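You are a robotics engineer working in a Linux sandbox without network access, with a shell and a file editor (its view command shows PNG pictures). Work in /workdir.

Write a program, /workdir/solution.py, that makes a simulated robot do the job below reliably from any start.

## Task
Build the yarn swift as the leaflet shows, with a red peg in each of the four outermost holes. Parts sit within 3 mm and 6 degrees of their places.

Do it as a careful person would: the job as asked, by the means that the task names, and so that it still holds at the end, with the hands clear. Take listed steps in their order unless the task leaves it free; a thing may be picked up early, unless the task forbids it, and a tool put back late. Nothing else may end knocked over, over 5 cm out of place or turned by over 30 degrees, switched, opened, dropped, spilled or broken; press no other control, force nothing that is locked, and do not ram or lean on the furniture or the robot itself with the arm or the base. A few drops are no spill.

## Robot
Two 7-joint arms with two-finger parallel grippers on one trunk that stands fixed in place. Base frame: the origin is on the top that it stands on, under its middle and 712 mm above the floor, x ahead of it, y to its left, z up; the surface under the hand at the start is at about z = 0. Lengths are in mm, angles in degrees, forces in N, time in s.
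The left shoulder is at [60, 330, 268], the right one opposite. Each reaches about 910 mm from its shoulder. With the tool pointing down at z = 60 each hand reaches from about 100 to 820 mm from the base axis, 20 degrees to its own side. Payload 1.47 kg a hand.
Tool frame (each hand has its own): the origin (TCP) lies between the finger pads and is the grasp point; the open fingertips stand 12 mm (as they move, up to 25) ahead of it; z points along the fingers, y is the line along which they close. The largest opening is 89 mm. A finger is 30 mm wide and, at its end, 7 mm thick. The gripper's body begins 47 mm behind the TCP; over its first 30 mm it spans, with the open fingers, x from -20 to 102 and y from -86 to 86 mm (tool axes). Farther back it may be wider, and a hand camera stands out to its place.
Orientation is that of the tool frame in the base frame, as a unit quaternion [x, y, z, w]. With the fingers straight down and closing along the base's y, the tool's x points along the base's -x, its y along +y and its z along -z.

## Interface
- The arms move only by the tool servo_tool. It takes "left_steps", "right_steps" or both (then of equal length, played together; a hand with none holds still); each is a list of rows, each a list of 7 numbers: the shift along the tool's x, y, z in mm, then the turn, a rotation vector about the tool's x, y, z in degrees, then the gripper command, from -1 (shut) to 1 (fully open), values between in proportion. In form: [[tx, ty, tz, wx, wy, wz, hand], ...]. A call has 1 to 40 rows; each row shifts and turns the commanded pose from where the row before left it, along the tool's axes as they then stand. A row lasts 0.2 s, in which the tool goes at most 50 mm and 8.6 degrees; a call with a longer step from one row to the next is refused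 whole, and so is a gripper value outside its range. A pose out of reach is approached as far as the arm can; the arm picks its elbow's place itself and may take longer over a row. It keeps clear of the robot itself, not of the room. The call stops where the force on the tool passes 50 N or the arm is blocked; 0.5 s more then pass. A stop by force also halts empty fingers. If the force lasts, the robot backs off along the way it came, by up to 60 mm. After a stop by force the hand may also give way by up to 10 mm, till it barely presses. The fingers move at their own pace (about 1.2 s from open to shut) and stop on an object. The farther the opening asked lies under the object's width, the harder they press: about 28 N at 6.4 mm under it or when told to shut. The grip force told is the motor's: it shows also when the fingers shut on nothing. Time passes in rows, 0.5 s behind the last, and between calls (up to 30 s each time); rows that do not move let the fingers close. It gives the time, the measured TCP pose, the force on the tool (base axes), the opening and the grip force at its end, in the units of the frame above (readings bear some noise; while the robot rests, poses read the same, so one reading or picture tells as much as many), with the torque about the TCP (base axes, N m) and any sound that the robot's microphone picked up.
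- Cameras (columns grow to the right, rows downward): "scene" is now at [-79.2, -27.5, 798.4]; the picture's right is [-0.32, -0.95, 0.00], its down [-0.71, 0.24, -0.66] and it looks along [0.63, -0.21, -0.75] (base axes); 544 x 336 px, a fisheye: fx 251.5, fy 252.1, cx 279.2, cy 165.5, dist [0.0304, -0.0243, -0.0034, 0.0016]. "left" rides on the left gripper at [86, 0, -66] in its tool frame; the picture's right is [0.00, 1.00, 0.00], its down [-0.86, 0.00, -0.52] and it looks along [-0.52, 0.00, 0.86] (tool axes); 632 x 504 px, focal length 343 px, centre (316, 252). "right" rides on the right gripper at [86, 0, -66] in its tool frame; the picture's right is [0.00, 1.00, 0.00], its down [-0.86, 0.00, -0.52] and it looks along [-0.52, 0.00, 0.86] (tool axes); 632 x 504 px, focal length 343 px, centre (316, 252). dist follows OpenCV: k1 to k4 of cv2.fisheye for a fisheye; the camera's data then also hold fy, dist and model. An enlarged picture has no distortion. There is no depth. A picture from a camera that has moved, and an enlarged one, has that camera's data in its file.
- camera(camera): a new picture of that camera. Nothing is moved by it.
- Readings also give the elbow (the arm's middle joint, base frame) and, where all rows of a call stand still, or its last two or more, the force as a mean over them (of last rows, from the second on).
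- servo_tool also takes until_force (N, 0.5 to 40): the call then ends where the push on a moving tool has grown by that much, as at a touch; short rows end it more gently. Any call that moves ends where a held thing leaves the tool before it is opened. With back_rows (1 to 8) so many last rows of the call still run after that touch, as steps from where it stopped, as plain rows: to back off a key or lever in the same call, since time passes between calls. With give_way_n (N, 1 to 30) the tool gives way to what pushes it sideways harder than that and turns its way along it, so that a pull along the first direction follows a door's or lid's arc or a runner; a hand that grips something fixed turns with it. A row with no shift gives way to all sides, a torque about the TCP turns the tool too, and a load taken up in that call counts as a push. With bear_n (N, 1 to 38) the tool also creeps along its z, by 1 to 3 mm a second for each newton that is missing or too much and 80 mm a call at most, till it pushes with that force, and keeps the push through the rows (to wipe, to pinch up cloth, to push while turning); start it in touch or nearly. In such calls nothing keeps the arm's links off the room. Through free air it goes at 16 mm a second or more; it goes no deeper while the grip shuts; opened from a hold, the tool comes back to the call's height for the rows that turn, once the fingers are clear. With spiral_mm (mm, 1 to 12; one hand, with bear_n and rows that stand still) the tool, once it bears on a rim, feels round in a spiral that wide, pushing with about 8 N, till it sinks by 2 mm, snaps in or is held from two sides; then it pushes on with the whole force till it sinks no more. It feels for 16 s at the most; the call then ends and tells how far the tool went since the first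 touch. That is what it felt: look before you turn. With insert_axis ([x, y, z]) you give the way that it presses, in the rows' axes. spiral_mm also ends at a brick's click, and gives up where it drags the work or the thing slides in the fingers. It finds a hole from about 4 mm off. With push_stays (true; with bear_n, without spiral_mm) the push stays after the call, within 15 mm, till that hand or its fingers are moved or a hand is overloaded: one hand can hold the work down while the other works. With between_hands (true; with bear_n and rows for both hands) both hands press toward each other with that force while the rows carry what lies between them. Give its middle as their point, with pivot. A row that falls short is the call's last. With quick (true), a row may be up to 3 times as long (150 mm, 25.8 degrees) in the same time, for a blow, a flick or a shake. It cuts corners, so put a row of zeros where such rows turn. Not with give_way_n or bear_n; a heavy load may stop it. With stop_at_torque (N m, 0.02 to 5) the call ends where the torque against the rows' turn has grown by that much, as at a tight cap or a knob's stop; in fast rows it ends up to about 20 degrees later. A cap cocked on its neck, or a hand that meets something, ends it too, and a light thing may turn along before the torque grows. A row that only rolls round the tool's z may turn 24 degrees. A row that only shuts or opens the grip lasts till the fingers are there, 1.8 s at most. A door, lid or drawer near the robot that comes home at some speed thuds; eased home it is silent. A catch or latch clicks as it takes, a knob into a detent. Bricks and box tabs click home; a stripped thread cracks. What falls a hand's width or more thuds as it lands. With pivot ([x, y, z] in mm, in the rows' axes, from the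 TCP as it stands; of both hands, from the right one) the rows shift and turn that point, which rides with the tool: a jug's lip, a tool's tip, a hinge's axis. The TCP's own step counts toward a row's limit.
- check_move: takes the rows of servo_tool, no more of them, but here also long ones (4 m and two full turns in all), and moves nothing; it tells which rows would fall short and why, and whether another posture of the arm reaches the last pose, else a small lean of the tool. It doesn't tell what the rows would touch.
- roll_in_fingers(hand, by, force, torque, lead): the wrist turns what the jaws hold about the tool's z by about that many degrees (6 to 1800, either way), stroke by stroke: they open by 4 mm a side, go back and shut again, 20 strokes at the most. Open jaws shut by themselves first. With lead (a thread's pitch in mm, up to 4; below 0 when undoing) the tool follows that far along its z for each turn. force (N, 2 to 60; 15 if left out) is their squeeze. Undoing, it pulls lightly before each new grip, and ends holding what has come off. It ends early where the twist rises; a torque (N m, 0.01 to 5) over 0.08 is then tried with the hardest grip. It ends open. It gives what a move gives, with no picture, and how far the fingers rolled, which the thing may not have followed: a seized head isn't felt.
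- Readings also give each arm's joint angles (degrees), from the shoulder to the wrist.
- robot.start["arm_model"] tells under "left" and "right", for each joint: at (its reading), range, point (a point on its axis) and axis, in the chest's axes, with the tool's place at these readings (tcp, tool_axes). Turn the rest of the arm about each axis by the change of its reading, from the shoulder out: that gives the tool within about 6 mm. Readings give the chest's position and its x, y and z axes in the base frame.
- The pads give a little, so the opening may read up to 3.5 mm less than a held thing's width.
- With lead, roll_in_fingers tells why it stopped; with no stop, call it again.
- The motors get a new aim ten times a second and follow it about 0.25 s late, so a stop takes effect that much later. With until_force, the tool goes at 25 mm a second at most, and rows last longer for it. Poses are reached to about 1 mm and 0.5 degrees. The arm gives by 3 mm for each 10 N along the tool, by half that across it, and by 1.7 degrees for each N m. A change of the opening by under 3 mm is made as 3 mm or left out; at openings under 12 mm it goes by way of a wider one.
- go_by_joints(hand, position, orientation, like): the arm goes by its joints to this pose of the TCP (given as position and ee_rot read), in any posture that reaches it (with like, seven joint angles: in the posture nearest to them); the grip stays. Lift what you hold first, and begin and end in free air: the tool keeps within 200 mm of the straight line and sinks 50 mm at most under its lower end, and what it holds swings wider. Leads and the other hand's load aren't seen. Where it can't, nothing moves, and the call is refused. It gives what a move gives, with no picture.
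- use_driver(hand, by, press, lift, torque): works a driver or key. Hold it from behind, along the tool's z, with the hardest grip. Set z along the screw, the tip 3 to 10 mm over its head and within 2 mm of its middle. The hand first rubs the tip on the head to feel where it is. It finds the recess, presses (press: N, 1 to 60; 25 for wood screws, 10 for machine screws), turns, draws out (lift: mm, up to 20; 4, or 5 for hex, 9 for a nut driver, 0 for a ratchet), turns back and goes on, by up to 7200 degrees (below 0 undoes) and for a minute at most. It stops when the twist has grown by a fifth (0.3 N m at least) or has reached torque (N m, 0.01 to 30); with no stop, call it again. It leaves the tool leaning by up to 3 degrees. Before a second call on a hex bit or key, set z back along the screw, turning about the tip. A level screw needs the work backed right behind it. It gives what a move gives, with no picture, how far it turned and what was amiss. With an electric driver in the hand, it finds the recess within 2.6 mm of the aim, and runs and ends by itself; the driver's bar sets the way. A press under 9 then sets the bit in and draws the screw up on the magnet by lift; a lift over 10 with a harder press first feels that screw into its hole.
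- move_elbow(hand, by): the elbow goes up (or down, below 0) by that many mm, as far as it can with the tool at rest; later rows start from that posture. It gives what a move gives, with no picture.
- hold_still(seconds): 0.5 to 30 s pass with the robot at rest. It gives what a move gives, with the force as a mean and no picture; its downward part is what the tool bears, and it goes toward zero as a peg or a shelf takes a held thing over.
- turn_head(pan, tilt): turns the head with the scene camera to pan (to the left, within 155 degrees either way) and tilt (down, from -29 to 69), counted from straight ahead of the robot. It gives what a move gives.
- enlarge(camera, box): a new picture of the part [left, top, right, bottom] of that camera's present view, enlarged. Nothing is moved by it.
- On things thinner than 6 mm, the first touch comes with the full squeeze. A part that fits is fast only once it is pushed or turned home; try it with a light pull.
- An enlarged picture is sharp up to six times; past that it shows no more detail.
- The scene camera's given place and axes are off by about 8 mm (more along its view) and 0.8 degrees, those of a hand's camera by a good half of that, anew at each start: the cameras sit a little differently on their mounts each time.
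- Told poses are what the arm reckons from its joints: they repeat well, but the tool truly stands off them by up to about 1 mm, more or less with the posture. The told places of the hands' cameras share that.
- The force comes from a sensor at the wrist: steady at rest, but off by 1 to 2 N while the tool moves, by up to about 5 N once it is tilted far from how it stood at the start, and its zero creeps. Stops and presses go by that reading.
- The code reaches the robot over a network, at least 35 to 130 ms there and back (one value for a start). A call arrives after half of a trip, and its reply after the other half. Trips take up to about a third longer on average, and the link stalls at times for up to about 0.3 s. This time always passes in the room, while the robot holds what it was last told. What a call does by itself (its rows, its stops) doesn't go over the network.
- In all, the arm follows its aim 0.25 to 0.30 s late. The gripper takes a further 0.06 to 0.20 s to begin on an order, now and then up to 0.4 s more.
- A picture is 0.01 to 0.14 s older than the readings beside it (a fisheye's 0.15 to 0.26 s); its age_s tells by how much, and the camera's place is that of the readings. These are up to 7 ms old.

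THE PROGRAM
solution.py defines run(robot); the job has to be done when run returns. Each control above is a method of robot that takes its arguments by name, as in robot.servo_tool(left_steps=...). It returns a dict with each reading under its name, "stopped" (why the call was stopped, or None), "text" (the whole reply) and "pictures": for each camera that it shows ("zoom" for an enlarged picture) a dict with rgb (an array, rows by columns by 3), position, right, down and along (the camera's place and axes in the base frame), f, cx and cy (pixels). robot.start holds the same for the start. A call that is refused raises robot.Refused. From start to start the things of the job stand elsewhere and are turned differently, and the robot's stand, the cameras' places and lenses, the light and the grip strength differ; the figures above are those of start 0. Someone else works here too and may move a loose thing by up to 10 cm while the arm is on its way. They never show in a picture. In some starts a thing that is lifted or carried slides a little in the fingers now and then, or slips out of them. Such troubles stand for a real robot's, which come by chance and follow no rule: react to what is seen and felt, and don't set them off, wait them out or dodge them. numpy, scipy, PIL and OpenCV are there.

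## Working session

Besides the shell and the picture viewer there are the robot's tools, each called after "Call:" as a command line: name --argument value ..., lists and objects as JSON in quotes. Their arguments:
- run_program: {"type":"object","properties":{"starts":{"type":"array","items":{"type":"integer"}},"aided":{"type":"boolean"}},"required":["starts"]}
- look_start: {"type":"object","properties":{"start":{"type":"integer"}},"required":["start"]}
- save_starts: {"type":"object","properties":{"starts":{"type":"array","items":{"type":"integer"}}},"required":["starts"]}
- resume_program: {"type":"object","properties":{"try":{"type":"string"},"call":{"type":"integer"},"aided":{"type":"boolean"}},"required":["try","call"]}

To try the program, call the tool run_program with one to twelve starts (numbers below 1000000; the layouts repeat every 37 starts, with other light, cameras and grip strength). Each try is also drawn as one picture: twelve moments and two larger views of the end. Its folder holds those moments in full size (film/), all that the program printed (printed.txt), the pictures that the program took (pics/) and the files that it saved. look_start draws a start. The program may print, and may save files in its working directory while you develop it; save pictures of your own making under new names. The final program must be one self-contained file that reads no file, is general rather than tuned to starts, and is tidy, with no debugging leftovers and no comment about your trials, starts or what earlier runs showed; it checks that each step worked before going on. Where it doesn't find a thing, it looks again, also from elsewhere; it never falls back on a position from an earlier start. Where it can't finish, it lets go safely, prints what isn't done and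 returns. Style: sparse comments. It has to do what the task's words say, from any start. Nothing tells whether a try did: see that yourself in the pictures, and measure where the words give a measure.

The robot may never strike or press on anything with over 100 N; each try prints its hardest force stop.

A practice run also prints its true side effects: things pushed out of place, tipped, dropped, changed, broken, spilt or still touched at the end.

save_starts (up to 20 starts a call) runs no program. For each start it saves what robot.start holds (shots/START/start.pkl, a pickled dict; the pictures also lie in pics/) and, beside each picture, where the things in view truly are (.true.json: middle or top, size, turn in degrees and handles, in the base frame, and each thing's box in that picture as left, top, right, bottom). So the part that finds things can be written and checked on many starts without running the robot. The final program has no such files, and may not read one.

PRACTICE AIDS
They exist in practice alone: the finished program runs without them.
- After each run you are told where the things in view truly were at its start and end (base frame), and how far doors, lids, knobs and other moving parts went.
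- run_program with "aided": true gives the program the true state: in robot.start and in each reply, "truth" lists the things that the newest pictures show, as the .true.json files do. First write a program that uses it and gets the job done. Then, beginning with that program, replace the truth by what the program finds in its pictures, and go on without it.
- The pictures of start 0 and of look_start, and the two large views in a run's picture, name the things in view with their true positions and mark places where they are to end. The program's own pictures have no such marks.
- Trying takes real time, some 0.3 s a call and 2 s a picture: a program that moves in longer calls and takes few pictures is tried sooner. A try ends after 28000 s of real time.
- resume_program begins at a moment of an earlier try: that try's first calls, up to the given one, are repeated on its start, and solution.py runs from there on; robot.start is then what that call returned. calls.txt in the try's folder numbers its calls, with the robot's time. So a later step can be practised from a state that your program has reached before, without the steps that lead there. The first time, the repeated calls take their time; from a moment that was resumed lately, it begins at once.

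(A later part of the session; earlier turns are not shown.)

```bash
cd /workdir && cat src/a_geometry.py src/b_shapes.py src/c_vision.py
```

```text
"""Builds the yarn swift: cross foot, spindle, collar, plain arm, teal arm, four pegs.

Poses are 4x4 matrices in the base frame; lengths are in mm, angles in degrees.
"""
import itertools
from collections import namedtuple
from contextlib import suppress
from functools import cache, cached_property

import cv2
import numpy as np
from scipy.spatial.transform import Rotation


# ---------------------------------------------------------------- geometry

def frame(axes, origin):
    T = np.eye(4)
    T[:3, :3], T[:3, 3] = axes, origin
    return T


def shift(x=0.0, y=0.0, z=0.0):
    return frame(np.eye(3), (x, y, z))


def turn(x=0.0, y=0.0, z=0.0):
    return twist((0, 0, 0, x, y, z))


def twist(v):
    return frame(cv2.Rodrigues(np.radians(np.array(v[3:6], float)))[0], v[:3])


def untwist(T):
    return np.r_[T[:3, 3], Rotation.from_matrix(T[:3, :3]).as_rotvec(degrees=True)]


def inv(T):
    return frame(T[:3, :3].T, -T[:3, :3].T @ T[:3, 3])


def apply(T, points):
    return np.asarray(points) @ np.swapaxes(T[..., :3, :3], -1, -2) + (
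        T[:3, 3] if T.ndim == 2 else T[..., None, :3, 3])


def norm(v):
    return np.sqrt(np.einsum("...i,...i->...", v, v))


def unit(v):
    return v / np.maximum(norm(v), 1e-9)[..., None]


def wrap(angle, period=360.0):
    return (angle + period / 2) % period - period / 2


def heading(v):
    return np.degrees(np.arctan2(v[1], v[0]))


def angle(a, b):
    return np.degrees(np.arccos(np.clip(np.dot(a, b), -1, 1)))


def spread(low, high, pitch):
    n = max(1, int(round(abs(high - low) / pitch)))
    return low + (high - low) * (np.arange(n) + 0.5) / n


UP = np.array([0.0, 0.0, 1.0])


class Solid:
    """A box, or a cylinder along its z."""

    def __init__(self, pose, half, is_round=False):
        self.pose, self.half, self.is_round = pose, np.array(half, float), is_round

    def moved(self, T):
        return Solid(T @ self.pose, self.half, self.is_round)

    def distance(self, points):
        q = np.abs(apply(inv(self.pose), points))
        if self.is_round:
            q = np.stack([norm(q[..., :2]), q[..., 2]], -1) - self.half[1:]
        else:
            q = q - self.half
        return norm(np.maximum(q, 0)) + np.minimum(q.max(-1), 0)

    def hides(self, points, eye, grow=0.0):
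        to_local = inv(self.pose)
        e = apply(to_local, eye)
        d = apply(to_local, points) - e + 1e-7
        half = self.half + grow
        a, b = (-half - e) / d, (half - e) / d
        near, far = np.minimum(a, b), np.maximum(a, b)
        if self.is_round:
            dd = norm(d[..., :2]) ** 2
            mid = -(d[..., :2] @ e[:2]) / dd
            root = mid ** 2 - (e[:2] @ e[:2] - half[0] ** 2) / dd
            root = np.sign(root) * np.sqrt(np.abs(root))
            near[..., :2], far[..., :2] = (mid - root)[..., None], (mid + root)[..., None]
        return np.maximum(near.max(-1), 0) < np.minimum(far.min(-1), 1)


def box(x, y, z):
    low, high = np.array([x, y, z], float).T
    return Solid(shift(*(low + high) / 2), np.abs(high - low) / 2)


def post(x, y, radius, z):
    return Solid(shift(x, y, (z[0] + z[1]) / 2), (radius, radius, abs(z[1] - z[0]) / 2), True)


def surface(solid, pitch):
    """Points all over a solid, its edges included."""
    axes = [np.linspace(-h, h, int(np.ceil(2 * h / pitch)) + 1) for h in solid.half]
    grid = np.stack(np.meshgrid(*axes), -1).reshape(-1, 3)
    grid = grid[(np.abs(grid) > solid.half - 1e-6).any(1)]
    if solid.is_round:
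        grid[:, :2] = unit(grid[:, :2]) * np.abs(grid[:, :2]).max(1)[:, None]
    return apply(solid.pose, grid)


# ---------------------------------------------------------------- the kit

X, Y, Z = np.eye(3)


def line_edge(a, b, first, second, pitch=4.0):
    """Samples of an edge: point, tangent and the normals of its two faces."""
    a, b = np.array(a, float), np.array(b, float)
    length = norm(b - a)
    return [(a + (b - a) * s / length, unit(b - a), first, second)
            for s in spread(1, length - 1, pitch)]


def ring_edge(centre, radius, normal, count=20):
    return [(centre + radius * (np.cos(a) * X + np.sin(a) * Y), np.cos(a) * Y - np.sin(a) * X,
             normal, normal) for a in np.arange(count) * 2 * np.pi / count]


def facing(edges, eye):
    sight = unit(eye - edges[:, 0])
    return np.einsum("nki,ni->nk", edges[:, 2:], sight)


class Shape:
    is_round, bright, axis = False, False, X

    @cached_property
    def body(self):
        return np.vstack([surface(solid, 10) for solid in self.solids])


class Bar(Shape):
    """A bar along x with a half lap in its middle, open to +z (lap=1) or -z (lap=-1)."""

    def __init__(self, colour, size, lap, bore, peg_holes=()):
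        self.colour, self.half, self.lap = colour, np.array(size) / 2, lap
        l, w, h = self.half
        gap, bevel = w + 0.4, 2.0
        top = lap * Z
        self.solids = [box((-l, -gap), (-w, w), (-h, h)), box((gap, l), (-w, w), (-h, h)),
                       box((-gap - 1, gap + 1), (-w, w), (0, -lap * h))]
        edges = []
        for s in (-1, 1):
            edges += line_edge((-l, s * w, -lap * h), (l, s * w, -lap * h), s * Y, -top)
            edges += line_edge((-gap, s * w, 0), (gap, s * w, 0), s * Y, top)
            edges += line_edge((s * gap, -w, 0), (s * gap, w, 0), top, top)
            x = s * (gap + bevel)
            edges += line_edge((x, -w, lap * h), (x, w, lap * h), top, top)
            for t in (-1, 1):
                edges += line_edge((x, t * w, lap * h), (s * l, t * w, lap * h), t * Y, top)
                edges += line_edge((s * l, -w, t * h), (s * l, w, t * h), s * X, t * Z, 2)
                edges += line_edge((s * l, t * w, -h), (s * l, t * w, h), s * X, t * Y, 2)
                edges += line_edge((s * gap, t * w, 0), (s * gap, t * w, lap * (h - bevel)),
                                   -s * X, t * Y, 2)
        self.probes = np.array([e for e in edges if abs(e[0][0]) > gap + bevel][::4])
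        self.core = np.outer(np.linspace(-0.85, 0.85, 6) * l, X)
        self.rests = [(np.eye(4), h)] * 3 + [(turn(x=90), w)]
        holes = [(0 * Z, bore / 2, top), (-h * top, bore / 2, -top)]
        holes += [(s * x * X + t * h * Z, 5.3, t * Z)
                  for x in peg_holes for s in (-1, 1) for t in (-1, 1)]
        for hole in holes:
            edges += ring_edge(*hole)
        self.edges = np.array(edges)
        self.holes = np.array([(centre, normal) for centre, _, normal in holes])

    def outline(self, eye):
        edges = self.edges[facing(self.edges, eye).max(1) > 0.05]
        hidden = np.any([s.hides(edges[:, 0], eye, -0.6) for s in self.solids], 0)
        return edges[~hidden, 0], edges[~hidden, 1]


class Turned(Shape):
    """A turned part along z, given by its profile of (radius, z) from the bottom up."""

    is_round, axis = True, Z

    def __init__(self, colour, profile, solids, bore=0.0):
        self.colour, self.profile, self.solids = colour, np.array(profile, float), solids
        r, z = self.profile.T
        self.half = np.array([r.max(), r.max(), z.max()])
        closed = np.vstack([(0, z[0]), self.profile, (0, z[-1])])
        along = unit(np.diff(closed, axis=0))
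        normals = along[:, ::-1] * (1, -1)
        rims = []
        for (radius, height), below, above in zip(self.profile, normals, normals[1:]):
            for point, tangent, _, _ in ring_edge(height * Z, radius, Z, int(12 + 2 * radius)):
                out = unit(point * (1, 1, 0))
                rims.append((point, tangent, below[0] * out + below[1] * Z,
                             above[0] * out + above[1] * Z))
        holes = [(z[0] * Z, -Z), (z[-1] * Z, Z)] if bore else []
        for centre, normal in holes:
            rims += ring_edge(centre, bore / 2, normal)
        self.holes = np.array(holes).reshape(-1, 2, 3)
        self.edges = np.array(rims)
        self.flanks = np.array([(*(a + (b - a) * s / norm(b - a)), *normal)
                                for a, b, normal in zip(self.profile, self.profile[1:], normals[1:])
                                for s in spread(0, norm(b - a), 2.0) if normal[0] > 0.1])
        facets = [apply(turn(z=a), [(radius, 0, height), Z, (0.966, 0.259, 0), (0.966, -0.259, 0)])
                  for radius, height, _, _ in self.flanks[1::4] for a in range(0, 360, 30)]
        ends = self.edges[np.abs(self.edges[:, 0, 2]) > 0.85 * z.max()]
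        self.probes = np.vstack([facets, ends[::2]])
        self.core = (np.array([e[0] for e in ring_edge(0 * Z, 14, Z, 6)]) if bore
                     else np.outer(np.linspace(-0.85, 0.85, 6) * z.max(), Z))
        self.rests = [(np.eye(4), z.max()), (turn(y=90), r.max())]

    def outline(self, eye):
        faces = facing(self.edges, eye)
        sharp = np.einsum("ni,ni->n", self.edges[:, 2], self.edges[:, 3])
        crease = (sharp < 0.6) | (sharp > 0.9999)
        rims = self.edges[(faces.max(1) > 0) & ((faces.min(1) < 0) | crease)]
        r, z, nr, nz = self.flanks.T
        cosine = (r - nz * (eye[2] - z) / nr) / max(norm(eye[:2]), 1e-6)
        seen = np.abs(cosine) < 1
        points, tangents = [rims[:, 0]], [rims[:, 1]]
        for side in (-1, 1):
            a = np.arctan2(eye[1], eye[0]) + side * np.arccos(np.clip(cosine, -1, 1))
            points.append(np.stack([r * np.cos(a), r * np.sin(a), z], 1)[seen])
            tangents.append(np.stack([-nz * np.cos(a), -nz * np.sin(a), nr], 1)[seen])
        points, tangents = np.vstack(points), np.vstack(tangents)
        ray = points[:, None] + unit(eye - points)[:, None] * np.arange(1.5, 100, 2)[:, None]
        limit = np.interp(ray[..., 2], self.profile[:, 1], self.profile[:, 0], -1, -1)
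        free = (norm(ray[..., :2]) > limit - 0.2).all(1)
        return points[free], tangents[free]


class Lines(Shape):
    """Fixed edges, or painted lines if bright."""

    def __init__(self, edges, bright=False):
        self.edges, self.bright = np.array(edges), bright

    def outline(self, eye):
        edges = self.edges[facing(self.edges, eye).max(1) > 0.05]
        return edges[:, 0], edges[:, 1]


def rectangle(x, y, half_x, half_y, z, pitch):
    corners = [(x + a * half_x, y + b * half_y, z) for a, b in ((1, 1), (1, -1), (-1, -1), (-1, 1))]
    return [e for i in range(4) for e in line_edge(corners[i - 1], corners[i], Z, Z, pitch)]


PEG_HOLES = (105, 135, 165)
BOTTOM_FOOT = Bar("brown", (220, 40, 24), 1, 13.3)
CROSS_FOOT = Bar("brown", (220, 40, 24), -1, 13.3)
PLAIN_ARM = Bar("beech", (360, 32, 18), 1, 13.4, PEG_HOLES)
TEAL_ARM = Bar("teal", (360, 32, 18), -1, 13.4, PEG_HOLES)
COLLAR = Turned("cream", [(19, -11), (20, -10), (20, 10), (19, 11)],
                [post(0, 0, 20, (-11, 11))], bore=13)
SPINDLE = Turned("steel", [(4.1, -44), (6, -41), (6, 34.3), (3.8, 44)], [post(0, 0, 6, (-44, 44))])
PEG = Turned("red", [(3.5, -46), (4.95, -43.5), (4.95, -31), (10, -31), (10, -26.5), (7.5, -17),
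                     (7.5, 26), (11, 34.5), (10.7, 41), (4.2, 46)],
             [post(0, 0, 5, (-46, -31)), post(0, 0, 10, (-31, -22)), post(0, 0, 7.5, (-22, 30)),
              post(0, 0, 11, (30, 46))])

MAT_TOP = 6.0
MAT_EDGE = Lines(rectangle(0, 0, 140, 380, MAT_TOP, 6))
MAT_GRID = Lines([((x + d, y, MAT_TOP), X, Z, Z) for x in range(-120, 120, 20)
                  for y in range(-360, 361, 20) for d in (7, 13)] +
                 [((x, y + d, MAT_TOP), Y, Z, Z) for x in range(-120, 121, 20)
                  for y in range(-360, 360, 20) for d in (7, 13)], bright=True)
JIG = shift(20, 0, 18) @ turn(z=90)
SPINDLE_STAND = shift(-10, 300, 50)
PEG_STANDS = [shift(x, y, 53) for y in (-230, -315) for x in (-10, 80)]


# ---------------------------------------------------------------- measuring in pictures

RANDOM = np.random.default_rng(0)
CAMERA_MOUNT = shift(86.4, 0, -66) @ turn(y=-31.15) @ turn(z=90)


def finger_reach(opening):
    """How far the fingertips stand ahead of the TCP."""
    return np.sqrt(55.0 ** 2 - (opening / 2 - 9) ** 2) - 30


def finger_solids(opening):
    tip, y = finger_reach(opening), opening / 2
    solids = []
    for s in (-1, 1):
        solids += [box((-15, 15), (s * y, s * (y + 6.5)), (tip - 42, tip)),
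                   box((-9, 9), (s * (y + 5), s * (y + 14)), (tip - 40, tip - 7)),
                   box((-14, 14), (s * (y + 1), s * (y + 19)), (-47, tip - 37))]
    return solids


def log_tones(rgb):
    """Per pixel log(R/G), log(B/G) and log(G)."""
    r, g, b = cv2.split(np.log(rgb + 8))
    return cv2.merge([r - g, b - g, g])


class View:
    """A hand camera's picture. All views share the array that holds the camera's mount error."""

    def __init__(self, picture, mount_error, tcp, opening):
        self.rgb = np.asarray(picture["rgb"], np.uint8)
        self.mount_error, self.opening = mount_error, opening
        axes = np.column_stack([picture[k] for k in ("right", "down", "along")])
        self.tool = frame(Rotation.from_matrix(axes @ CAMERA_MOUNT[:3, :3].T).as_matrix(), tcp)
        self.f = picture["f"]
        self.centre = np.array([picture["cx"], picture["cy"]]) - 0.5
        self.size = np.array(self.rgb.shape[1::-1])

    @property
    def pose(self):
        return self.tool @ CAMERA_MOUNT @ twist(self.mount_error)

    @cached_property
    def smooth(self):
        return cv2.GaussianBlur(self.rgb.astype(np.float32), (0, 0), 0.7)

    @cached_property
    def tones(self):
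        return log_tones(self.smooth)

    def project(self, points):
        q = apply(inv(self.pose), points)
        return q[..., :2] / np.maximum(q[..., 2:], 1.0) * self.f + self.centre

    def inside(self, pixels, border=3):
        return ((pixels > border) & (pixels < self.size - 1 - border)).all(-1)

    def sees(self, points, others=()):
        seen = self.inside(self.project(points))
        eye, tool = self.pose[:3, 3], self.tool
        for solid in finger_solids(self.opening):
            seen[seen] = ~solid.moved(tool).hides(points[seen], eye, 1.0)
        for solid in others:
            seen[seen] = ~solid.hides(points[seen], eye, -0.5)
        return seen

    def outline(self, shape, pose, others=()):
        """A shape's visible edge points, their pixels, their normals, and which run lengthwise."""
        points, tangents = shape.outline(apply(inv(pose), self.pose[:3, 3]))
        seen = self.sees(apply(pose, points), others)
        points, tangents = points[seen], tangents[seen]
        pixels = self.project(apply(pose, points))
        along = unit(self.project(apply(pose, points + 0.1 * tangents)) - pixels)
        return points, pixels, along[:, ::-1] * (1, -1), np.abs(tangents @ shape.axis) > 0.99

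    def scale(self, points):
        """Pixels per mm."""
        return self.f / norm(points - self.pose[:3, 3])

    def edges_across(self, pixels, normals, reach, bright=False):
        """The best edges within reach along each normal: their offsets and merits from 0 to 1."""
        if not len(pixels):
            return np.zeros((2, 0, 4))
        limit = min(np.ceil(reach.max()), 90) + 2.5
        steps = np.arange(-limit, limit + 0.1, 0.5)
        sideways = normals[:, ::-1] * (1, -1)
        lanes = np.array([
            cv2.remap(self.smooth, np.float32((pixels + side * sideways)[:, None]
                                              + steps[:, None] * normals[:, None]),
                      None, cv2.INTER_CUBIC, borderMode=cv2.BORDER_REPLICATE)
            for side in (-1.5, 0, 1.5)])
        profile = lanes.mean(0)
        if bright:
            grey = profile.sum(2)
            strength = grey[:, 4:-4] - np.maximum(grey[:, :-8], grey[:, 8:]) * 0.6 \
                - np.minimum(grey[:, :-8], grey[:, 8:]) * 0.4
        else:
            strength = norm(profile[:, 5:-3] - profile[:, 3:-5])
        steps = steps[5:-5]
        a, b, c = strength[:, :-2], strength[:, 1:-1], strength[:, 2:]
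        askew = norm(lanes[0] - lanes[2])[:, 5:-5]
        merit = b ** 2 / (b ** 2 + (0.7 * askew) ** 2 + 4 * np.abs(b) + 25)
        merit *= (b >= a) & (b > c) & (b > 2) & (np.abs(steps) <= reach[:, None])
        best = np.arange(len(pixels))[:, None], np.argsort(-merit, 1)[:, :4]
        a, b, c = a[best], b[best], c[best]
        fine = 0.25 * (a - c) / np.minimum(a - 2 * b + c, -1e-6)
        return steps[best[1]] + np.clip(fine, -0.5, 0.5), merit[best]


def adjust(layout, sigma, reaches):
    """The parameters x that bring most model edges onto edges in the pictures.

    layout(x) lists (view, shape, pose, solids that may hide it); sigma is the spread expected
    of each parameter, 0 for a fixed one; each round looks for edges within its reach in mm.
    """
    free = np.flatnonzero(sigma)
    x, sigma = np.zeros(len(sigma)), np.array(sigma, float)[free]
    for reach in reaches:
        samples, edges = [], []
        for view, shape, pose, others in layout(x):
            points, pixels, normals, _ = view.outline(shape, pose, others)
            scale = view.scale(apply(pose, points))
            samples.append((points, normals))
            edges.append((*view.edges_across(pixels, normals, reach * scale + 2, shape.bright),
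                          scale))
        offsets, merits, scale = map(np.concatenate, zip(*edges))

        def across(at):
            return np.concatenate([(view.project(apply(pose, points)) * normals).sum(1) for
                                   (view, _, pose, _), (points, normals) in zip(layout(at), samples)])

        J = (np.stack([across(x + 0.01 * np.eye(len(x))[i]) for i in free]) - across(x)).T / 0.01
        steps = RANDOM.normal(0, sigma * reach / reaches[0], (60 if reach > 1.5 else 1, len(free)))
        steps[0] = 0
        for blur in np.geomspace(reach / 3, max(0.1, reach / 20), 7):
            width = 0.5 + blur * scale
            misses = (offsets - (steps @ J.T)[..., None]) / width[:, None]
            pull = merits * np.exp(-0.5 * np.minimum(misses ** 2, 30))
            targets = offsets[np.arange(len(J)), pull.argmax(-1)]
            weights = 0.3 * pull.max(-1) / width ** 2
            normal = (J.T * weights[:, None]) @ J + np.diag(sigma ** -2)
            wanted = (weights * targets) @ J - x[free] / sigma ** 2
            steps = np.linalg.solve(normal, wanted[..., None])[..., 0]
        x[free] += steps[np.argmax(pull.max(-1).sum(1) - 0.5 * norm((x[free] + steps) / sigma) ** 2)]
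    layout(x)
    return x


def support(sights):
    """From 0 to 1: how far the pictures bear out the edges, both lengthwise and across."""
    hits, counts = np.zeros(2), np.zeros(2)
    for view, shape, pose, others in sights:
        points, pixels, normals, lengthwise = view.outline(shape, pose, others)
        slack = 1.1 + 0.25 * view.scale(apply(pose, points))
        merits = view.edges_across(pixels, normals, slack, shape.bright)[1][:, 0]
        hits += np.bincount(lengthwise, np.clip(merits * 4 - 0.7, 0, 1), 2)
        counts += np.bincount(lengthwise, minlength=2)
    overall = hits.sum() / (counts.sum() + 10)
    return float(np.min((hits + 15 * overall) / (counts + 15)))


def fit(items, views, pivot, sigma, reaches=(6, 3, 1, 1)):
    """Moves items (shape, pose, solids that may hide it) as one. Returns support and motion."""
    def motion(x):
        return pivot @ twist(x) @ inv(pivot)

    def layout(x):
        return [(view, shape, motion(x) @ pose, others)
                for view in views for shape, pose, others in items]

    x = adjust(layout, sigma, reaches)
    return support(layout(x)), motion(x)
```

```bash
cd /workdir && cat src/d_search.py src/e_arm.py
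```

```text
# ---------------------------------------------------------------- finding things

# log(R/G) and log(B/G) relative to the mat's: their middle, their spread, their slant.
COLOURS = {"mat": ((0.0, 0.0), (0.11, 0.07), 0.0),
           "teal": ((-0.07, 0.18), (0.28, 0.09), 0.0),
           "red": ((1.05, 0.12), (0.26, 0.25), 0.0),
           "brown": ((0.62, -0.02), (0.11, 0.19), 0.7),
           "beech": ((0.55, -0.19), (0.13, 0.16), 0.2),
           "cream": ((0.35, 0.04), (0.10, 0.12), 0.0),
           "steel": ((0.30, 0.10), (0.18, 0.15), 0.0)}


class Evidence:
    """Where a view shows one colour, and up to what height each pixel is hidden."""

    def __init__(self, view, colour, tint, others=(), ignored=()):
        self.view = view
        middle, width, slant = COLOURS[colour]
        a, b, light = cv2.split(view.tones - np.float32(tint + (*middle, 0)))
        burnt = view.smooth > 248
        a, b = a * ~(burnt[..., 0] & (a < 0)), b * ~(burnt[..., 1] & (b > 0))
        distance = ((a + slant * b) / width[0]) ** 2 + (b / width[1]) ** 2
        if colour not in ("cream", "steel", "beech"):
            distance[burnt[..., 0] & (view.smooth[..., 1] > 200)] = 9
        darkest = -0.3 if colour in ("cream", "steel") else -1.2
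        self.like = np.clip((light - darkest) * 4 + 1, 0, 1) / (1 + distance ** 3)
        self.cover = np.full(a.shape, -np.inf, np.float32)
        fingers = [s.moved(view.tool) for s in finger_solids(view.opening)]
        layers = [(s.pose[2, 3], s) for s in others] + [(1e4, s) for s in (*ignored, *fingers)]
        to_camera = inv(view.pose)
        for height, solid in sorted(layers, key=lambda layer: layer[0]):
            points = surface(solid, max(solid.half.min(), solid.half.max() / 6))
            points = points[apply(to_camera, points)[:, 2] > 10]
            if len(points):
                hull = cv2.convexHull(view.project(points).astype(np.int32))
                cv2.fillConvexPoly(self.cover, hull, float(height))

    @cached_property
    def near_edge(self):
        change = cv2.morphologyEx(self.view.tones, cv2.MORPH_GRADIENT, np.ones((4, 4)))
        strong = (contrast(change) > 0.7).astype(np.uint8)
        reach = 22 * self.view.f / self.view.pose[2, 3]
        return cv2.blur(self.like, (5, 5)) * (cv2.distanceTransform(1 - strong, cv2.DIST_L2, 3) < reach)

    def pixels(self, points):
        """The indices of the points' pixels, and which of the points can be seen."""
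        pixels = self.view.project(points)
        seen = self.view.inside(pixels, 0)
        u, v = np.moveaxis((pixels * seen[..., None] + 0.5).astype(int), -1, 0)
        return (v, u), seen & (self.cover[v, u] < points[..., 2])


def contrast(change):
    size = norm(change * np.float32([10, 10, 5])) ** 2
    return size / (1 + size)


def match(shape, poses, evidence, gap=2.0):
    """From 0 to 1 for each pose: how well the pictures show the shape's outline and holes."""
    axes, origins = poses[:, :3, :3], poses[:, :3, 3]
    sums = np.zeros((4, len(poses)))

    def placed(i, points):
        return np.einsum("nij,nj->ni", axes[i], points)

    def faces(eyes, points, normals):
        return eyes @ normals.T - (points * normals).sum(1)

    points, tangents, first, second = np.moveaxis(shape.probes, 1, 0)
    for e in evidence:
        tones = e.view.tones
        eyes = np.einsum("nji,nj->ni", axes, e.view.pose[:3, 3] - origins)
        i, k = np.nonzero(faces(eyes, points, first) * faces(eyes, points, second) < 0)
        out = unit(np.cross(tangents[k], eyes[i] - points[k]))
        out = placed(i, out * gap * np.sign((out * (first + second)[k]).sum(1))[:, None])
        at = placed(i, points[k]) + origins[i]
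        (inner, seen), (outer, seen_too) = e.pixels(at - out), e.pixels(at + out)
        seen &= seen_too
        step = np.maximum(contrast(tones[inner] - tones[outer]) * (1 - 0.25 * e.like[outer]), 0)
        sums[0] += np.bincount(i, seen * e.like[inner] * step, len(poses))
        sums[1] += np.bincount(i, seen, len(poses))
        i, k = np.nonzero(faces(eyes, *np.moveaxis(shape.holes, 1, 0)) > 0.5 * norm(eyes)[:, None])
        at = placed(i, shape.holes[k, 0]) + origins[i]
        hole, seen = e.pixels(at)
        rim = np.min([tones[e.pixels(at + 10 * side * axes[i, :, a])[0]][:, 2]
                      for side in (-1, 1) for a in (0, 1)], 0)
        dark = np.clip((rim - tones[hole][:, 2]) * 3, 0, 1)
        sums[2] += np.bincount(i, seen * dark, len(poses))
        sums[3] += np.bincount(i, seen, len(poses))
    holes = (sums[2] + 0.3) / (sums[3] + 0.5) if len(shape.holes) else 1.0
    return sums[0] / (sums[1] + 0.05 * len(points)) * (0.4 + 0.6 * holes)


def colour_share(points, evidence):
    total, count = 0, 0.3
    for e in evidence:
        pixels, seen = e.pixels(points)
        total, count = total + (e.near_edge[pixels] * seen).sum(-1), count + seen.sum(-1)
    return total / count


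def guesses(shape, evidence, low, high, count=60000):
    """Poses between two corners of the table that have the shape's colour along their middle."""
    poses = []
    for rest, height in shape.rests:
        n = count // len(shape.rests)
        tries = int(np.prod(high - low) / 10 / len(shape.rests)) + n
        raised = RANDOM.uniform(0, 70, tries) * (RANDOM.random(tries) < 0.5)
        centres = np.c_[RANDOM.uniform(low, high, (tries, 2)), height + 4 + raised]
        likely = np.flatnonzero(colour_share(centres[:, None], evidence) > 0.45)
        if len(likely):
            pick = RANDOM.choice(likely, min(n, 100 * len(likely)))
            slope = np.arcsin(np.minimum(raised[pick] / shape.half.max(), 0.8))
            angles = np.c_[RANDOM.uniform(0, 2 * np.pi, len(pick)),
                           slope * RANDOM.integers(-1, 2, len(pick))]
            batch = np.tile(np.eye(4), (len(pick), 1, 1))
            batch[:, :3, :3] = Rotation.from_euler("ZY", angles).as_matrix() @ rest[:3, :3]
            batch[:, :3, 3] = centres[pick]
            share = colour_share(apply(batch, shape.core), evidence)
            poses += list(batch[np.argsort(-np.minimum(share, 0.75), kind="stable")[:n // 10]])
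    return np.array(poses).reshape(-1, 4, 4)


def polish(shape, pose, evidence, gaps, count=150):
    """Random search near a pose, ever finer. Returns the score and the pose."""
    for gap in gaps:
        sigma = np.repeat([gap, min(gap / shape.half.max(), 0.12)], 3) * (1, 1, 0.5, 0.5, 0.5, 1)
        steps = RANDOM.normal(0, 1, (count, 6)) * sigma * RANDOM.choice([0.4, 1, 2], (count, 1))
        steps[0] = 0
        poses = np.tile(pose, (count, 1, 1))
        poses[:, :3, :3] = Rotation.from_rotvec(steps[:, 3:]).as_matrix() @ pose[:3, :3]
        poses[:, :3, 3] += steps[:, :3]
        poses[1::3, :3, 3] += np.outer(RANDOM.normal(0, gap / 25, len(poses[1::3])),
                                       pose[:3, :3] @ shape.core[0])
        sunk = -apply(poses, shape.probes[::3, 0])[..., 2].min(1)
        scores = match(shape, poses, evidence, gap) - 0.02 * np.maximum(sunk - 2, 0)
        pose = poses[scores.argmax()]
    return scores.max(), pose


def search(shape, evidence, low, high):
    """The likeliest poses of a shape between two corners of the table."""
    poses = guesses(shape, evidence, low, high)
    if not len(poses):
        return []
    scores = match(shape, poses, evidence, min(6.0, 0.7 * shape.half.min()))
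    marks, found = apply(poses, shape.core), []
    while len(found) < 12 and scores.max() > 0.05:
        best = scores.argmax()
        found.append((0.0, poses[best]))
        same_way_up = np.abs(poses[:, 2, 2] - poses[best, 2, 2]) < 0.5
        scores[same_way_up & (norm(marks - marks[best]).max(1) < 20)] = 0
    for gaps, keep in (((5, 4, 3), 12), ((4, 3, 3, 2), 6), ((3, 2, 2, 2), 4)):
        found = sorted((polish(shape, pose, evidence, gaps) for _, pose in found[:keep]),
                       key=lambda result: -result[0])
    return [pose for score, pose in found if score > 0.2]


def search_by_top(shape, evidence, low, high):
    """Upright poses of a mirror-bright pin, of which only the top has a colour of its own."""
    x, y = np.meshgrid(*(np.arange(a, b, 2.5) for a, b in zip(low, high)))
    ring = np.array([edge[0] for edge in ring_edge(0 * Z, 9, Z, 8)])
    found = []
    for ground in (0, MAT_TOP, MAT_TOP + 18, MAT_TOP + 24):
        tops = np.c_[x.ravel(), y.ravel(), np.full(x.size, ground + 2 * shape.half[2])]
        tops = tops[colour_share(tops[:, None], evidence) > 0.6]
        if len(tops):
            around = colour_share(tops[:, None] + ring, evidence)
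            best = np.argmax(colour_share(tops[:, None], evidence) - around)
            found.append(shift(*tops[best] - shape.half[2] * Z))
    return found


# ---------------------------------------------------------------- moving

class Trouble(Exception):
    """A step went wrong in a way that another attempt may mend."""


HAND_BODY = [box((-22, 38), (-52, 52), (-75, -47)), box((-32, 32), (-52, 52), (-110, -80)),
             box((-59, -32), (-18, 18), (-126, -84)), box((69, 103), (-15, 15), (-84, -48)),
             box((45, 75), (-7, 7), (-120, -84)),
             post(0, 0, 52, (-220, -120)), post(0, 0, 70, (-330, -230))]
BODY_POINTS = np.vstack([surface(s, s.half[0] / 2 if s.is_round else 13) for s in HAND_BODY])


@cache
def hand_points(opening):
    tip, y = finger_reach(opening), opening / 2
    links = [(x, s * (y + 17 + 31 * t), tip - 38 - 30 * t)
             for x in (-9, 9) for s in (-1, 1) for t in np.linspace(0, 1, 5)]
    return np.vstack([BODY_POINTS, links] + [surface(s, 10) for s in finger_solids(opening)])


def hand_solids(pose, opening):
    links = box((-9, 9), (-opening / 2 - 48, opening / 2 + 48), (-47, -25))
    return [solid.moved(pose) for solid in HAND_BODY + finger_solids(opening) + [links]]


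def tool_pose(point, yaw, pitch=0.0):
    """Fingers down with the camera toward yaw; a positive pitch lowers the camera."""
    return shift(*point) @ turn(z=yaw) @ turn(x=180) @ turn(y=-pitch)


def lifted(pose, height):
    return shift(z=height) @ pose


def column(pose, height):
    return [lifted(pose, z) for z in np.linspace(0, height, int(abs(height) / 15) + 2)]


def backed(pick, distance):
    """The tool drawn back from a grip, as straight up as the open fingers allow."""
    closing = pick[:3, 1]
    return shift(*unit(UP - closing * closing[2]) * distance) @ pick


def is_clear(poses, points, solids, margin):
    """Whether the points keep their margin (one, or one for each pose) from the solids."""
    if len(poses) * len(points) > 5000 and not is_clear(poses, points[::11], solids, margin):
        return False
    cloud = apply(np.array(poses), points)
    margin = np.broadcast_to(margin, len(poses))[:, None]
    low, high = cloud.min(1) - margin, cloud.max(1) + margin
    for solid in solids:
        centre, extent = solid.pose[:3, 3], np.abs(solid.pose[:3, :3]) @ solid.half
        near = ((low < centre + extent) & (high > centre - extent)).all(1)
        if near.any() and (solid.distance(cloud[near]) < margin[near]).any():
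            return False
    return True


class Arm:
    def __init__(self, robot, name, readings):
        self.robot, self.name, self.readings = robot, name, readings
        shoulder = np.add(readings["chest position"], robot.start["arm_model"][name]["point"][0])
        self.base = shoulder * (1, 1, 0)
        self.mount_error = np.zeros(6)
        self.grip_command = 1.0

    @property
    def pose(self):
        axes = Rotation.from_quat(self.readings[f"{self.name}_ee_rot"]).as_matrix()
        return frame(axes, self.readings[f"{self.name}_position"])

    @property
    def opening(self):
        return self.readings[f"{self.name}_opening"]

    def to_polar(self, pose):
        """Azimuth, radius, height, spin and two leans, all reckoned round the arm's base."""
        offset = pose[:3, 3] - self.base
        axes = turn(z=-heading(offset)) @ pose
        lean = unit(np.array([axes[1, 2], -axes[0, 2], 0])) * angle(-UP, axes[:3, 2])
        spin = heading((turn(*-lean) @ axes)[:, 0])
        return np.array([heading(offset), norm(offset[:2]), offset[2], spin, *lean[:2]])

    def from_polar(self, q):
        azimuth, radius, height, spin, *lean = np.moveaxis(np.array(q, float), -1, 0)

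        def turns(*vector):
            return Rotation.from_rotvec(np.stack(np.broadcast_arrays(*vector), -1), degrees=True)

        poses = np.zeros(radius.shape + (4, 4)) + shift(*self.base)
        poses[..., :3, :3] = (turns(0, 0, azimuth) * turns(*lean, 0) * turns(0, 0, spin)
                              * turns(180, 0, 0)).as_matrix()
        poses[..., :3, 3] += turns(0, 0, azimuth).apply(np.stack([radius, 0 * radius, height], -1))
        return poses

    def strain(self, pose):
        """A cost for holding the tool so; infinite where the arm surely cannot."""
        q = self.to_polar(pose)
        wrist = norm((apply(pose, (0, 0, -270)) - self.base)[:2])
        if not 170 < wrist < 700 or q[1] < 85 or abs(q[0]) > 130 or abs(q[3]) > 155:
            return np.inf
        cramped = max(0, np.interp(q[2], (40, 130), (200, 170)) - wrist)
        return (q[3] / 100) ** 4 + max(0, 205 - wrist, wrist - 650) / 12 + cramped / 2

    def sweep(self, start, end, bulge=0.0, lag=0.0):
        """Poses round the base, swinging outward by bulge and spinning early or late by lag."""
        a, b = self.to_polar(start), self.to_polar(end)
        d = b - a
        length = norm(np.r_[np.radians(d[0]) * max(a[1], b[1]), d[1:3]]) + 2 * abs(bulge)
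        turning = abs(d[0] + d[3]) + abs(lag) * 2 + norm(d[4:])
        swing = np.array([0, bulge, 0, lag, 0, 0])
        t = np.linspace(0, 1, 2 * int(max(length / 40, turning / 7)) + 3)[:, None]
        return list(self.from_polar(a + d * t + swing * np.sin(np.pi * t)))

    def row(self, step):
        return [float(v) for v in step] + [self.grip_command]

    def can_follow(self, *paths):
        poses = [self.pose]
        for path in paths:
            poses += path[:-2:len(path) // 16 + 1] + path[-2:]
        rows = [self.row(untwist(inv(a) @ b)) for a, b in zip(poses, poses[1:])]
        try:
            reply = self.robot.check_move(**{f"{self.name}_steps": rows})
        except self.robot.Refused:
            return False
        return "fall short" not in reply["text"]

    def play(self, rows, **options):
        """Returns why the rows were stopped, or None."""
        for i in range(0, len(rows), 40):
            reply = self.robot.servo_tool(**{f"{self.name}_steps": rows[i:i + 40]}, **options)
            self.readings.update(reply)
            if reply["stopped"]:
                return reply["stopped"]
        return None

    def move(self, poses, stride=45.0, touch=None):
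        """Follows the poses. With touch (N) it may end early, and tells whether it did."""
        rows, last = [], self.pose
        for pose in poses:
            step = untwist(inv(last) @ pose)
            n = int(max(norm(step[:3]) / stride, norm(step[3:]) / 8.4)) + 1
            rows += [self.row(np.r_[apply(turn(*-step[3:] * i / n), step[:3]), step[3:]] / n)
                     for i in range(n)]
            last = pose
        rest = [self.row(np.zeros(6))] * 2
        stopped = self.play(rows + rest, **({"until_force": touch} if touch else {}))
        if stopped and (not touch or "left the tool" in stopped):
            raise Trouble(stopped)
        if not stopped and norm(self.pose[:3, 3] - last[:3, 3]) > 10:
            raise Trouble("the arm fell short")
        return bool(stopped)

    def set_fingers(self, opening):
        self.grip_command = float(np.clip(opening / 44.5 - 1, -1, 1))
        if self.play([self.row(np.zeros(6))]):
            self.play([self.row(np.zeros(6))])

    def shut(self, width):
        self.set_fingers(0)
        if not width - 5 < self.opening < width + 5:
            raise Trouble("the fingers didn't shut on what they were to take")

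    def raise_elbow(self):
        self.readings.update(self.robot.move_elbow(hand=self.name, by=100))

    def view(self, picture):
        return View(picture, self.mount_error, self.pose[:3, 3], self.opening)

    def look(self):
        self.readings.update(self.robot.camera(camera=self.name))
        return self.view(self.readings["pictures"][self.name])

    def zoom(self, view, point, radius):
        """An enlarged view of what lies within the radius of a point."""
        half = np.clip(view.f * radius / norm(point - view.pose[:3, 3]), 45, 240)
        centre = np.clip(view.project(point), half, view.size - half)
        corners = [int(v) for v in (*(centre - half), *(centre + half))]
        return self.view(self.robot.enlarge(camera=self.name, box=corners)["pictures"]["zoom"])
```

```bash
cd /workdir && cat src/f_bench.py
```

```text
# ---------------------------------------------------------------- the bench

ENOUGH, SURE = 0.58, 0.78  # of a shape's edges borne out: for it to count as seen, beyond doubt


class Part:
    def __init__(self, name, shape, pose=None):
        self.name, self.shape, self.pose = name, shape, pose

    @property
    def solids(self):
        return [] if self.pose is None else [s.moved(self.pose) for s in self.shape.solids]

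    @property
    def centre(self):
        return self.pose[:3, 3]


def level(pose):
    return shift(*pose[:3, 3]) @ turn(z=heading(pose[:, 0]))


class Seat:
    """A place for a part: on which other part, how placed on that, and how far it slides in."""

    def __init__(self, shape, base, offset, depth=0, beside=()):
        self.shape, self.base, self.offset, self.depth = shape, base, offset, depth
        self.beside = list(beside)

    def turned(self, symmetry):
        return Seat(self.shape, self.base, self.offset @ symmetry, self.depth, self.beside)

    @property
    def pose(self):
        if self.base is None:
            return self.offset
        return None if self.base.pose is None else level(self.base.pose) @ self.offset

    def is_near(self, part, across=8.0, along=100.0, tilt=20.0):
        if part.shape is not self.shape or part.pose is None or self.pose is None:
            return False
        off = inv(self.pose if self.base is None else self.base.pose @ self.offset) @ part.pose
        upright = abs(off[2, 2]) if self.shape is COLLAR else off[2, 2]
        return norm(off[:2, 3]) < across and abs(off[2, 3]) < along \
            and upright > np.cos(np.radians(tilt))

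    def holds(self, part):
        return self.is_near(part, 4.0, 2.5, 5.0) and (self.shape.is_round or abs(
            wrap(heading(part.pose[:, 0]) - heading(self.pose[:, 0]), 180)) < 10)


def loose_play(shape):
    """How far a searched pose may be off, in mm and degrees."""
    return 3, 3, 2, 3, 3, 0 if shape.is_round else 2


def is_green(tones):
    return (tones[..., 0] < -0.13) & (tones[..., 1] < -0.05) & (tones[..., 1] > -0.4)


def table_grid(pitch):
    x, y = np.meshgrid(np.arange(0, 520, pitch), np.arange(-1000, 1000, pitch))
    return np.stack([x, y, np.full(x.shape, MAT_TOP)], -1)


def largest_patch(mask):
    mask = cv2.morphologyEx(mask.astype(np.uint8), cv2.MORPH_OPEN, np.ones((3, 3)))
    count, labels = cv2.connectedComponents(cv2.dilate(mask, np.ones((15, 15))))
    return (labels == np.bincount(labels.ravel(), mask.ravel(), count).argmax()) & (mask > 0)


def mat_from_head(robot):
    """Roughly where the green mat lies."""
    grid = table_grid(5)
    for pan in (0, -35, 35):
        robot.turn_head(pan=pan, tilt=62)
        robot.hold_still(seconds=0.5)
        picture = robot.camera(camera="scene")["pictures"]["scene"]
        axes = np.array([picture[k] for k in ("right", "down", "along")])
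        rays = (grid - picture["position"]) @ axes.T
        off_axis = np.arctan2(norm(rays[..., :2]), rays[..., 2])[..., None]
        pixels = unit(rays[..., :2]) * off_axis * picture["f"] + (picture["cx"], picture["cy"])
        rgb = cv2.blur(np.asarray(picture["rgb"], np.float32), (3, 3))
        mat = largest_patch(is_green(log_tones(cv2.remap(rgb, np.float32(pixels), None,
                                                         cv2.INTER_LINEAR))))
        if mat.sum() > 800:
            return grid[mat]
    raise Trouble("the green mat is not in sight")


def mat_in_views(views):
    """The pose that covers most green, and the share of the mat that is seen green there."""
    grid, found = table_grid(4), []
    for yaw in range(-10, 11):
        turned = shift(265) @ turn(z=yaw) @ shift(-265)
        green = np.zeros(grid.shape[:2], bool)
        for view in views:
            pixels = np.float32(view.project(apply(turned, grid)))
            green |= is_green(cv2.remap(view.tones, pixels, None, cv2.INTER_NEAREST))
        share = cv2.blur(cv2.blur(np.float32(green), (71, 191)), (5, 5))
        centre = apply(turned, grid.reshape(-1, 3)[share.argmax()])
        found.append((shift(*centre[:2]) @ turn(z=yaw), share.max()))
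    return max(found, key=lambda result: result[1])


class Bench:
    """What is known of the things on the table, and the means to look at them and move there."""

    def __init__(self, robot):
        self.robot, self.arm, self.held = robot, None, None
        self.parts, self.stack, self.holes = [], [], []
        self.helping = []  # the other hand's solids, while it is over the mat
        self.false_finds, self.setbacks = [], 0

    def start(self):
        readings = dict(self.robot.start)
        arms = [Arm(self.robot, name, readings) for name in ("left", "right")]
        patch = mat_from_head(self.robot)
        side = np.sign(patch[:, 1].mean())
        self.arm, self.idle = arms if side > 0 else arms[::-1]
        inner_end = side * np.percentile(side * patch[:, 1], 0.5)
        self.board = shift(np.percentile(patch[:, 0], 99) - 138, inner_end + side * 380)
        note('head', self.board[:3, 3])  #D
        self.park_idle_arm(-side)
        self.furnish()
        self.arm.move([lifted(self.arm.pose, max(0, 330 - self.arm.pose[2, 3]))])
        for _ in range(3):
            views = self.survey()
            self.board, share = mat_in_views(views)
            note('mat', untwist(self.board), share)  #D
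            self.furnish()
            if share > 0.65 and self.calibrate(views):
                break
        else:
            raise Trouble("the board could not be measured")
        tones = np.vstack([view.tones[is_green(view.tones)] for view in views])
        self.tint = np.median(tones, 0)
        self.list_parts()
        self.take_stock(views)

    def list_parts(self):
        self.foot = foot = Part("bottom foot", BOTTOM_FOOT, self.board @ JIG)
        self.spindle = Part("spindle", SPINDLE, self.board @ SPINDLE_STAND)
        plain, teal = Part("plain arm", PLAIN_ARM), Part("teal arm", TEAL_ARM)
        self.parts = [foot, Part("cross foot", CROSS_FOOT), self.spindle, Part("collar", COLLAR),
                      plain, teal] + [Part("peg", PEG, self.board @ at) for at in PEG_STANDS]
        self.stack = [Seat(CROSS_FOOT, foot, turn(z=90), 24),
                      Seat(SPINDLE, foot, shift(z=36), 20),
                      Seat(COLLAR, foot, shift(z=23), 68),
                      Seat(PLAIN_ARM, foot, shift(z=43) @ turn(z=45), 46),
                      Seat(TEAL_ARM, plain, turn(z=90), 46)]
        self.holes = [Seat(PEG, bar, shift(side * PEG_HOLES[-1], 0, 40), 15)
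                      for bar in (plain, teal) for side in (-1, 1)]

    def park_idle_arm(self, side):
        idle = self.idle
        y = side * max(abs(idle.base[1]), side * self.board[1, 3] + 650)
        spot = np.array([340.0, y, 330.0])
        away = idle.to_polar(idle.pose)
        away[1], away[2] = min(away[1], 480), max(away[2], 300)
        away = idle.from_polar(away)
        self.parked = tool_pose(spot, heading(spot - idle.base))
        idle.move([away] + idle.sweep(away, self.parked)[::2])

    def furnish(self):
        """The things that stay put: table and mat, stands, leaflet, walls, the robot itself."""
        def on_board(solids):
            return [solid.moved(self.board) for solid in solids]

        self.ground = [box((-1500, 1500), (-1500, 1500), (-200, 0))]
        self.ground += on_board([box((-140, 140), (-380, 380), (-100, MAT_TOP))])
        self.stands = [Seat(PEG, None, self.board @ at, 15) for at in PEG_STANDS]
        self.stands.append(Seat(SPINDLE, None, self.board @ SPINDLE_STAND, 22))
        self.blocks = on_board(
            [Solid(shift(*stand[:2, 3], 14), (12, 12, 8)) for stand in PEG_STANDS] +
            [Solid(shift(*SPINDLE_STAND[:2, 3], 17), (13, 13, 11))] +
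            [box((-6, 46), (s * 98, s * 117), (6, 16)) for s in (-1, 1)])
        self.fixtures = on_board([Solid(shift(145) @ turn(y=28) @ shift(8, 0, 152), (8, 213, 152))])
        self.fixtures += [post(-15, 0, 50, (0, 90)), post(-25, 0, 50, (90, 800))]
        self.keep_out = on_board([box((270, 600), (-1500, 1500), (170, 900)),
                                  box((370, 600), (-1500, 1500), (0, 900)),
                                  box((240, 600), (-212, 212), (0, 120)),
                                  box((-600, 600), (890, 1200), (0, 900))])
        self.keep_out.append(post(-10, 0, 61, (0, 95)))
        for x, y, _ in (self.arm.base, self.idle.base):
            self.fixtures += [post(x, y, 63, (0, 12)), post(x, y, 47, (0, 330))]
            self.keep_out += [post(x, y, 69, (0, 330)),
                              box((x - 150, x + 80), (y - 35, y + 35), (34, 90))]
        if self.idle.pose[2, 3] < 400:
            self.keep_out.append(box((-300, 105), (-90, 90), (-500, 15)).moved(self.idle.pose))

    def things(self, *but):
        return self.blocks + [s for part in self.parts if part not in but for s in part.solids]

    def hiding(self, *but):
        return self.things(*but) + self.fixtures + self.helping

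    def obstacles(self, *but):
        return self.things(*but) + self.fixtures + self.keep_out

    def route(self, start, end, points, solids, floor=0.0):
        """Up, round the arm's base and down again, no higher than leaves room."""
        lowest = max(start[2, 3], floor)
        untouched = [solid for solid in solids if is_clear([start], points, [solid], 0.0)]
        for margin, rise in itertools.product((15, 7), (0, 20, 45, 75, 110, 160, 220)):
            a = lifted(start, lowest + rise - start[2, 3])
            b = lifted(end, max(0, lowest + rise - end[2, 3]))
            if not (is_clear(column(start, a[2, 3] - start[2, 3]), points, untouched, 0.0)
                    and is_clear(column(end, b[2, 3] - end[2, 3]), points, solids, 1.0)):
                continue
            for lag, bulge in itertools.product((0, 35, -35), (0, 40, -40, 90, -90, -170)):
                sweep = self.arm.sweep(a, b, bulge, lag)
                steps = np.arange(len(sweep))
                margins = np.minimum(margin, 2 + 5 * np.minimum(steps, steps[::-1]))
                if is_clear(sweep, points, solids + self.ground, margins) and (
                        bulge == lag == 0 or np.isfinite(max(map(self.arm.strain, sweep[1:-1])))):
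                    return sweep[::2] + [end]
        return None

    def free_route(self, end, opening):
        start = self.arm.pose
        floor = 200 if norm(start[:2, 3] - end[:2, 3]) > 60 else 0
        return self.route(start, end, hand_points(opening), self.obstacles() + self.helping, floor)

    def go(self, end):
        """Takes the empty hand to a pose; tells whether there was a way."""
        if not np.isfinite(self.arm.strain(end)):
            return False
        path = self.free_route(end, self.arm.opening)
        if not path or not self.arm.can_follow(path):
            note('no way', untwist(end), bool(path))  #D
            return False
        self.arm.move(path)
        return True

    def survey(self, x=115, spin=None, span=330):
        """Views from above along the board; with a spin, from the side."""
        spots = [apply(self.board, (x, y, 330)) for y in np.linspace(-span, span, 3 + span // 200)]
        if self.arm.pose[1, 3] > self.board[1, 3]:
            spots.reverse()
        self.arm.set_fingers(89)
        views = [self.arm.look() for spot in spots
                 if self.go(tool_pose(spot, heading(spot - self.arm.base) + spin if spin else 0))]
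        if not views:
            raise Trouble("the hand can't get to where it sees the board")
        return views

    def calibrate(self, views):
        """Finds the camera's mount error and the board from the mat's outline and grid."""
        views, error = list(views), self.arm.mount_error
        for y, spin in ((60, 110), (0, 0), (-60, -110)):
            spot = apply(self.board, (40, y, 200))
            if self.go(tool_pose(spot, heading(spot - self.arm.base) + spin)):
                if not spin:
                    self.arm.raise_elbow()
                views.append(self.arm.look())
        outline = [(MAT_EDGE, np.eye(4)), (BOTTOM_FOOT, JIG)] + [(PEG, p) for p in PEG_STANDS]

        def refine(guess, shapes, reaches):
            def layout(x):
                error[:] = (guess + x)[:6]
                board = self.board @ twist((guess + x)[6:])
                return [(view, shape, board @ at, ()) for view in views for shape, at in shapes]
            return guess + adjust(layout, (3, 3, 8, 0.5, 0.5, 0.5, 8, 8, 0, 0, 0, 1), reaches)

        for _ in range(3):
            x = refine(np.zeros(12), outline, (22, 10, 4, 1.5))
            x = refine(x, [(MAT_GRID, np.eye(4))], (1.5, 1.5))
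            board = self.board @ twist(x[6:])
            shares = [support([(view, MAT_GRID, board, ())]) for view in views]
            rim = support([(view, MAT_EDGE, board, ()) for view in views])
            note('cal', x, untwist(board), np.array(shares), '%.2f' % rim)  #D
            if sorted(shares)[1] > 0.3 and rim > 0.3:
                self.board = board
                self.furnish()
                return True
        return False

    def follow_board(self, views):
        """The board lies loose: if it was pushed, all that is on it is looked for further on."""
        board, others = self.board, self.hiding()
        for shape, reaches in ((MAT_EDGE, (20, 8, 3, 1)), (MAT_GRID, (1.5, 1.5))):
            share, motion = fit([(shape, board, others)], views, board, (6, 6, 0, 0, 0, 1), reaches)
            board = motion @ board
        note('board', '%.2f' % share, moved(self.board, board))  #D
        if share > 0.35:
            for part in self.parts:
                if part.pose is not None:
                    part.pose = board @ inv(self.board) @ part.pose
            self.board = board
            self.furnish()

    def fits(self, part, guesses, views, sigma=None, pivot=None):
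        """The support and the pose found near each guess, the best first."""
        shape, others = part.shape, self.hiding(part)
        sigma = sigma or ((3, 3, 1.5, 1.5, 1.5, 0) if shape.is_round else (3, 3, 1.5, 0.7, 1, 2))
        found = []
        for guess in guesses:
            share, motion = fit([(shape, guess, others)], views,
                                guess if pivot is None else pivot, sigma)
            found.append((share, motion @ guess))
        return sorted(found, key=lambda result: -result[0])

    def locate(self, part, guesses, views, sigma=None, pivot=None, least=ENOUGH):
        """Takes the pose near the guesses that the views bear out best; gives its support, or 0."""
        for share, pose in self.fits(part, guesses, views, sigma, pivot)[:1]:
            note('locate' if share > least else 'MISS', part.name, [v.id for v in views], len(guesses), '%.2f' % share, moved(guesses[0] if part.pose is None else part.pose, pose), truth(part, pose))  #D
            if share > least:
                part.pose = pose
                return share
        return 0.0

    def track(self, part, views):
        return part.pose is not None and self.locate(part, [part.pose], views)

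    def inspect(self, part, guess):
        """Looks from near by whether a part lies as guessed."""
        arm, centre, views = self.arm, guess[:3, 3], []
        offset = (centre - arm.base) * (1, 1, 0)
        spot = arm.base + unit(offset) * np.clip(norm(offset), 220, 620) + 200 * UP
        spot[0] = min(spot[0], self.board[0, 3] + 115)
        for spin in (45, -45, 0, 110, -110):
            if len(views) < 2 and self.go(tool_pose(spot, heading(spot - arm.base) + spin)):
                views.append(arm.zoom(arm.look(), centre, part.shape.half.max() + 25))
        return views and self.locate(part, [guess, guess @ turn(x=180)], views,
                                     loose_play(part.shape), least=0.68)

    def find(self, part, views):
        """Searches the views for a part: first where it belongs, then however it may lie."""
        shape = part.shape
        seats = [seat for seat in self.stack + self.holes + self.stands
                 if seat.shape is shape and seat.pose is not None
                 and not any(map(seat.is_near, self.parts))]
        if self.locate(part, [seat.pose for seat in seats], views):
            return
        twins = [solid for other in self.parts if other.shape.colour == shape.colour
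                 for solid in other.solids]
        evidence = [Evidence(view, shape.colour, self.tint, self.things(), self.fixtures + twins)
                    for view in views]
        corners = np.array([(-90, -650), (600, 650)]) + (0, self.board[1, 3])
        guesses = search(shape, evidence, *corners)
        if shape is not COLLAR:
            guesses += [guess @ turn(x=180) for guess in guesses]
        if shape is SPINDLE:
            guesses += search_by_top(shape, evidence, *corners)
        bearers = self.hiding() + self.ground
        found = [(share, pose) for share, pose in self.fits(part, guesses, views, loose_play(shape))
                 if share > 0.35 and not is_clear([pose], shape.body, bearers, 8)
                 and is_clear([pose], np.zeros((1, 3)), self.keep_out, -10)]
        for _ in range(min(3, len(found))):
            share, pose = max(((share - self.doubt(shape, pose), pose) for share, pose in found),
                              key=lambda result: result[0])
            note('find', part.name, len(guesses), '%.2f' % share, truth(part, pose))  #D
            if share > SURE and shape is not SPINDLE:
                part.pose = pose
            if part.pose is not None or share < 0.2 or self.inspect(part, pose):
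                return
            self.false_finds.append((shape, pose))

    def doubt(self, shape, pose):
        return 0.3 * any(other is shape and norm(place[:3, 3] - pose[:3, 3]) < 8
                         for other, place in self.false_finds)

    def forget(self, part):
        self.false_finds.append((part.shape, part.pose))
        part.pose = None

    def is_filled(self, seat):
        return any(seat.holds(part) for part in self.parts if part is not self.held)

    def steps_done(self):
        return max((n for n, seat in enumerate(self.stack, 1) if self.is_filled(seat)), default=0)

    def built_parts(self):
        pegs = [part for part in self.parts
                if part is not self.held and any(hole.holds(part) for hole in self.holes)]
        return self.parts[:self.steps_done() + 1] + pegs

    def loose_parts(self):
        built = self.built_parts()
        return [part for part in self.parts if part not in built]

    def take_stock(self, views):
        """Measures all parts anew. Those built in under the arms may be hidden, but can't leave."""
        self.follow_board(views)
        done = self.steps_done()
        captive = self.parts[:min(done + 1, 4)] if done else []
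        lost = [part for part in self.parts if not self.track(part, views) and part not in captive]
        for part in lost:
            part.pose = None
        for part in lost:
            self.find(part, views)
```

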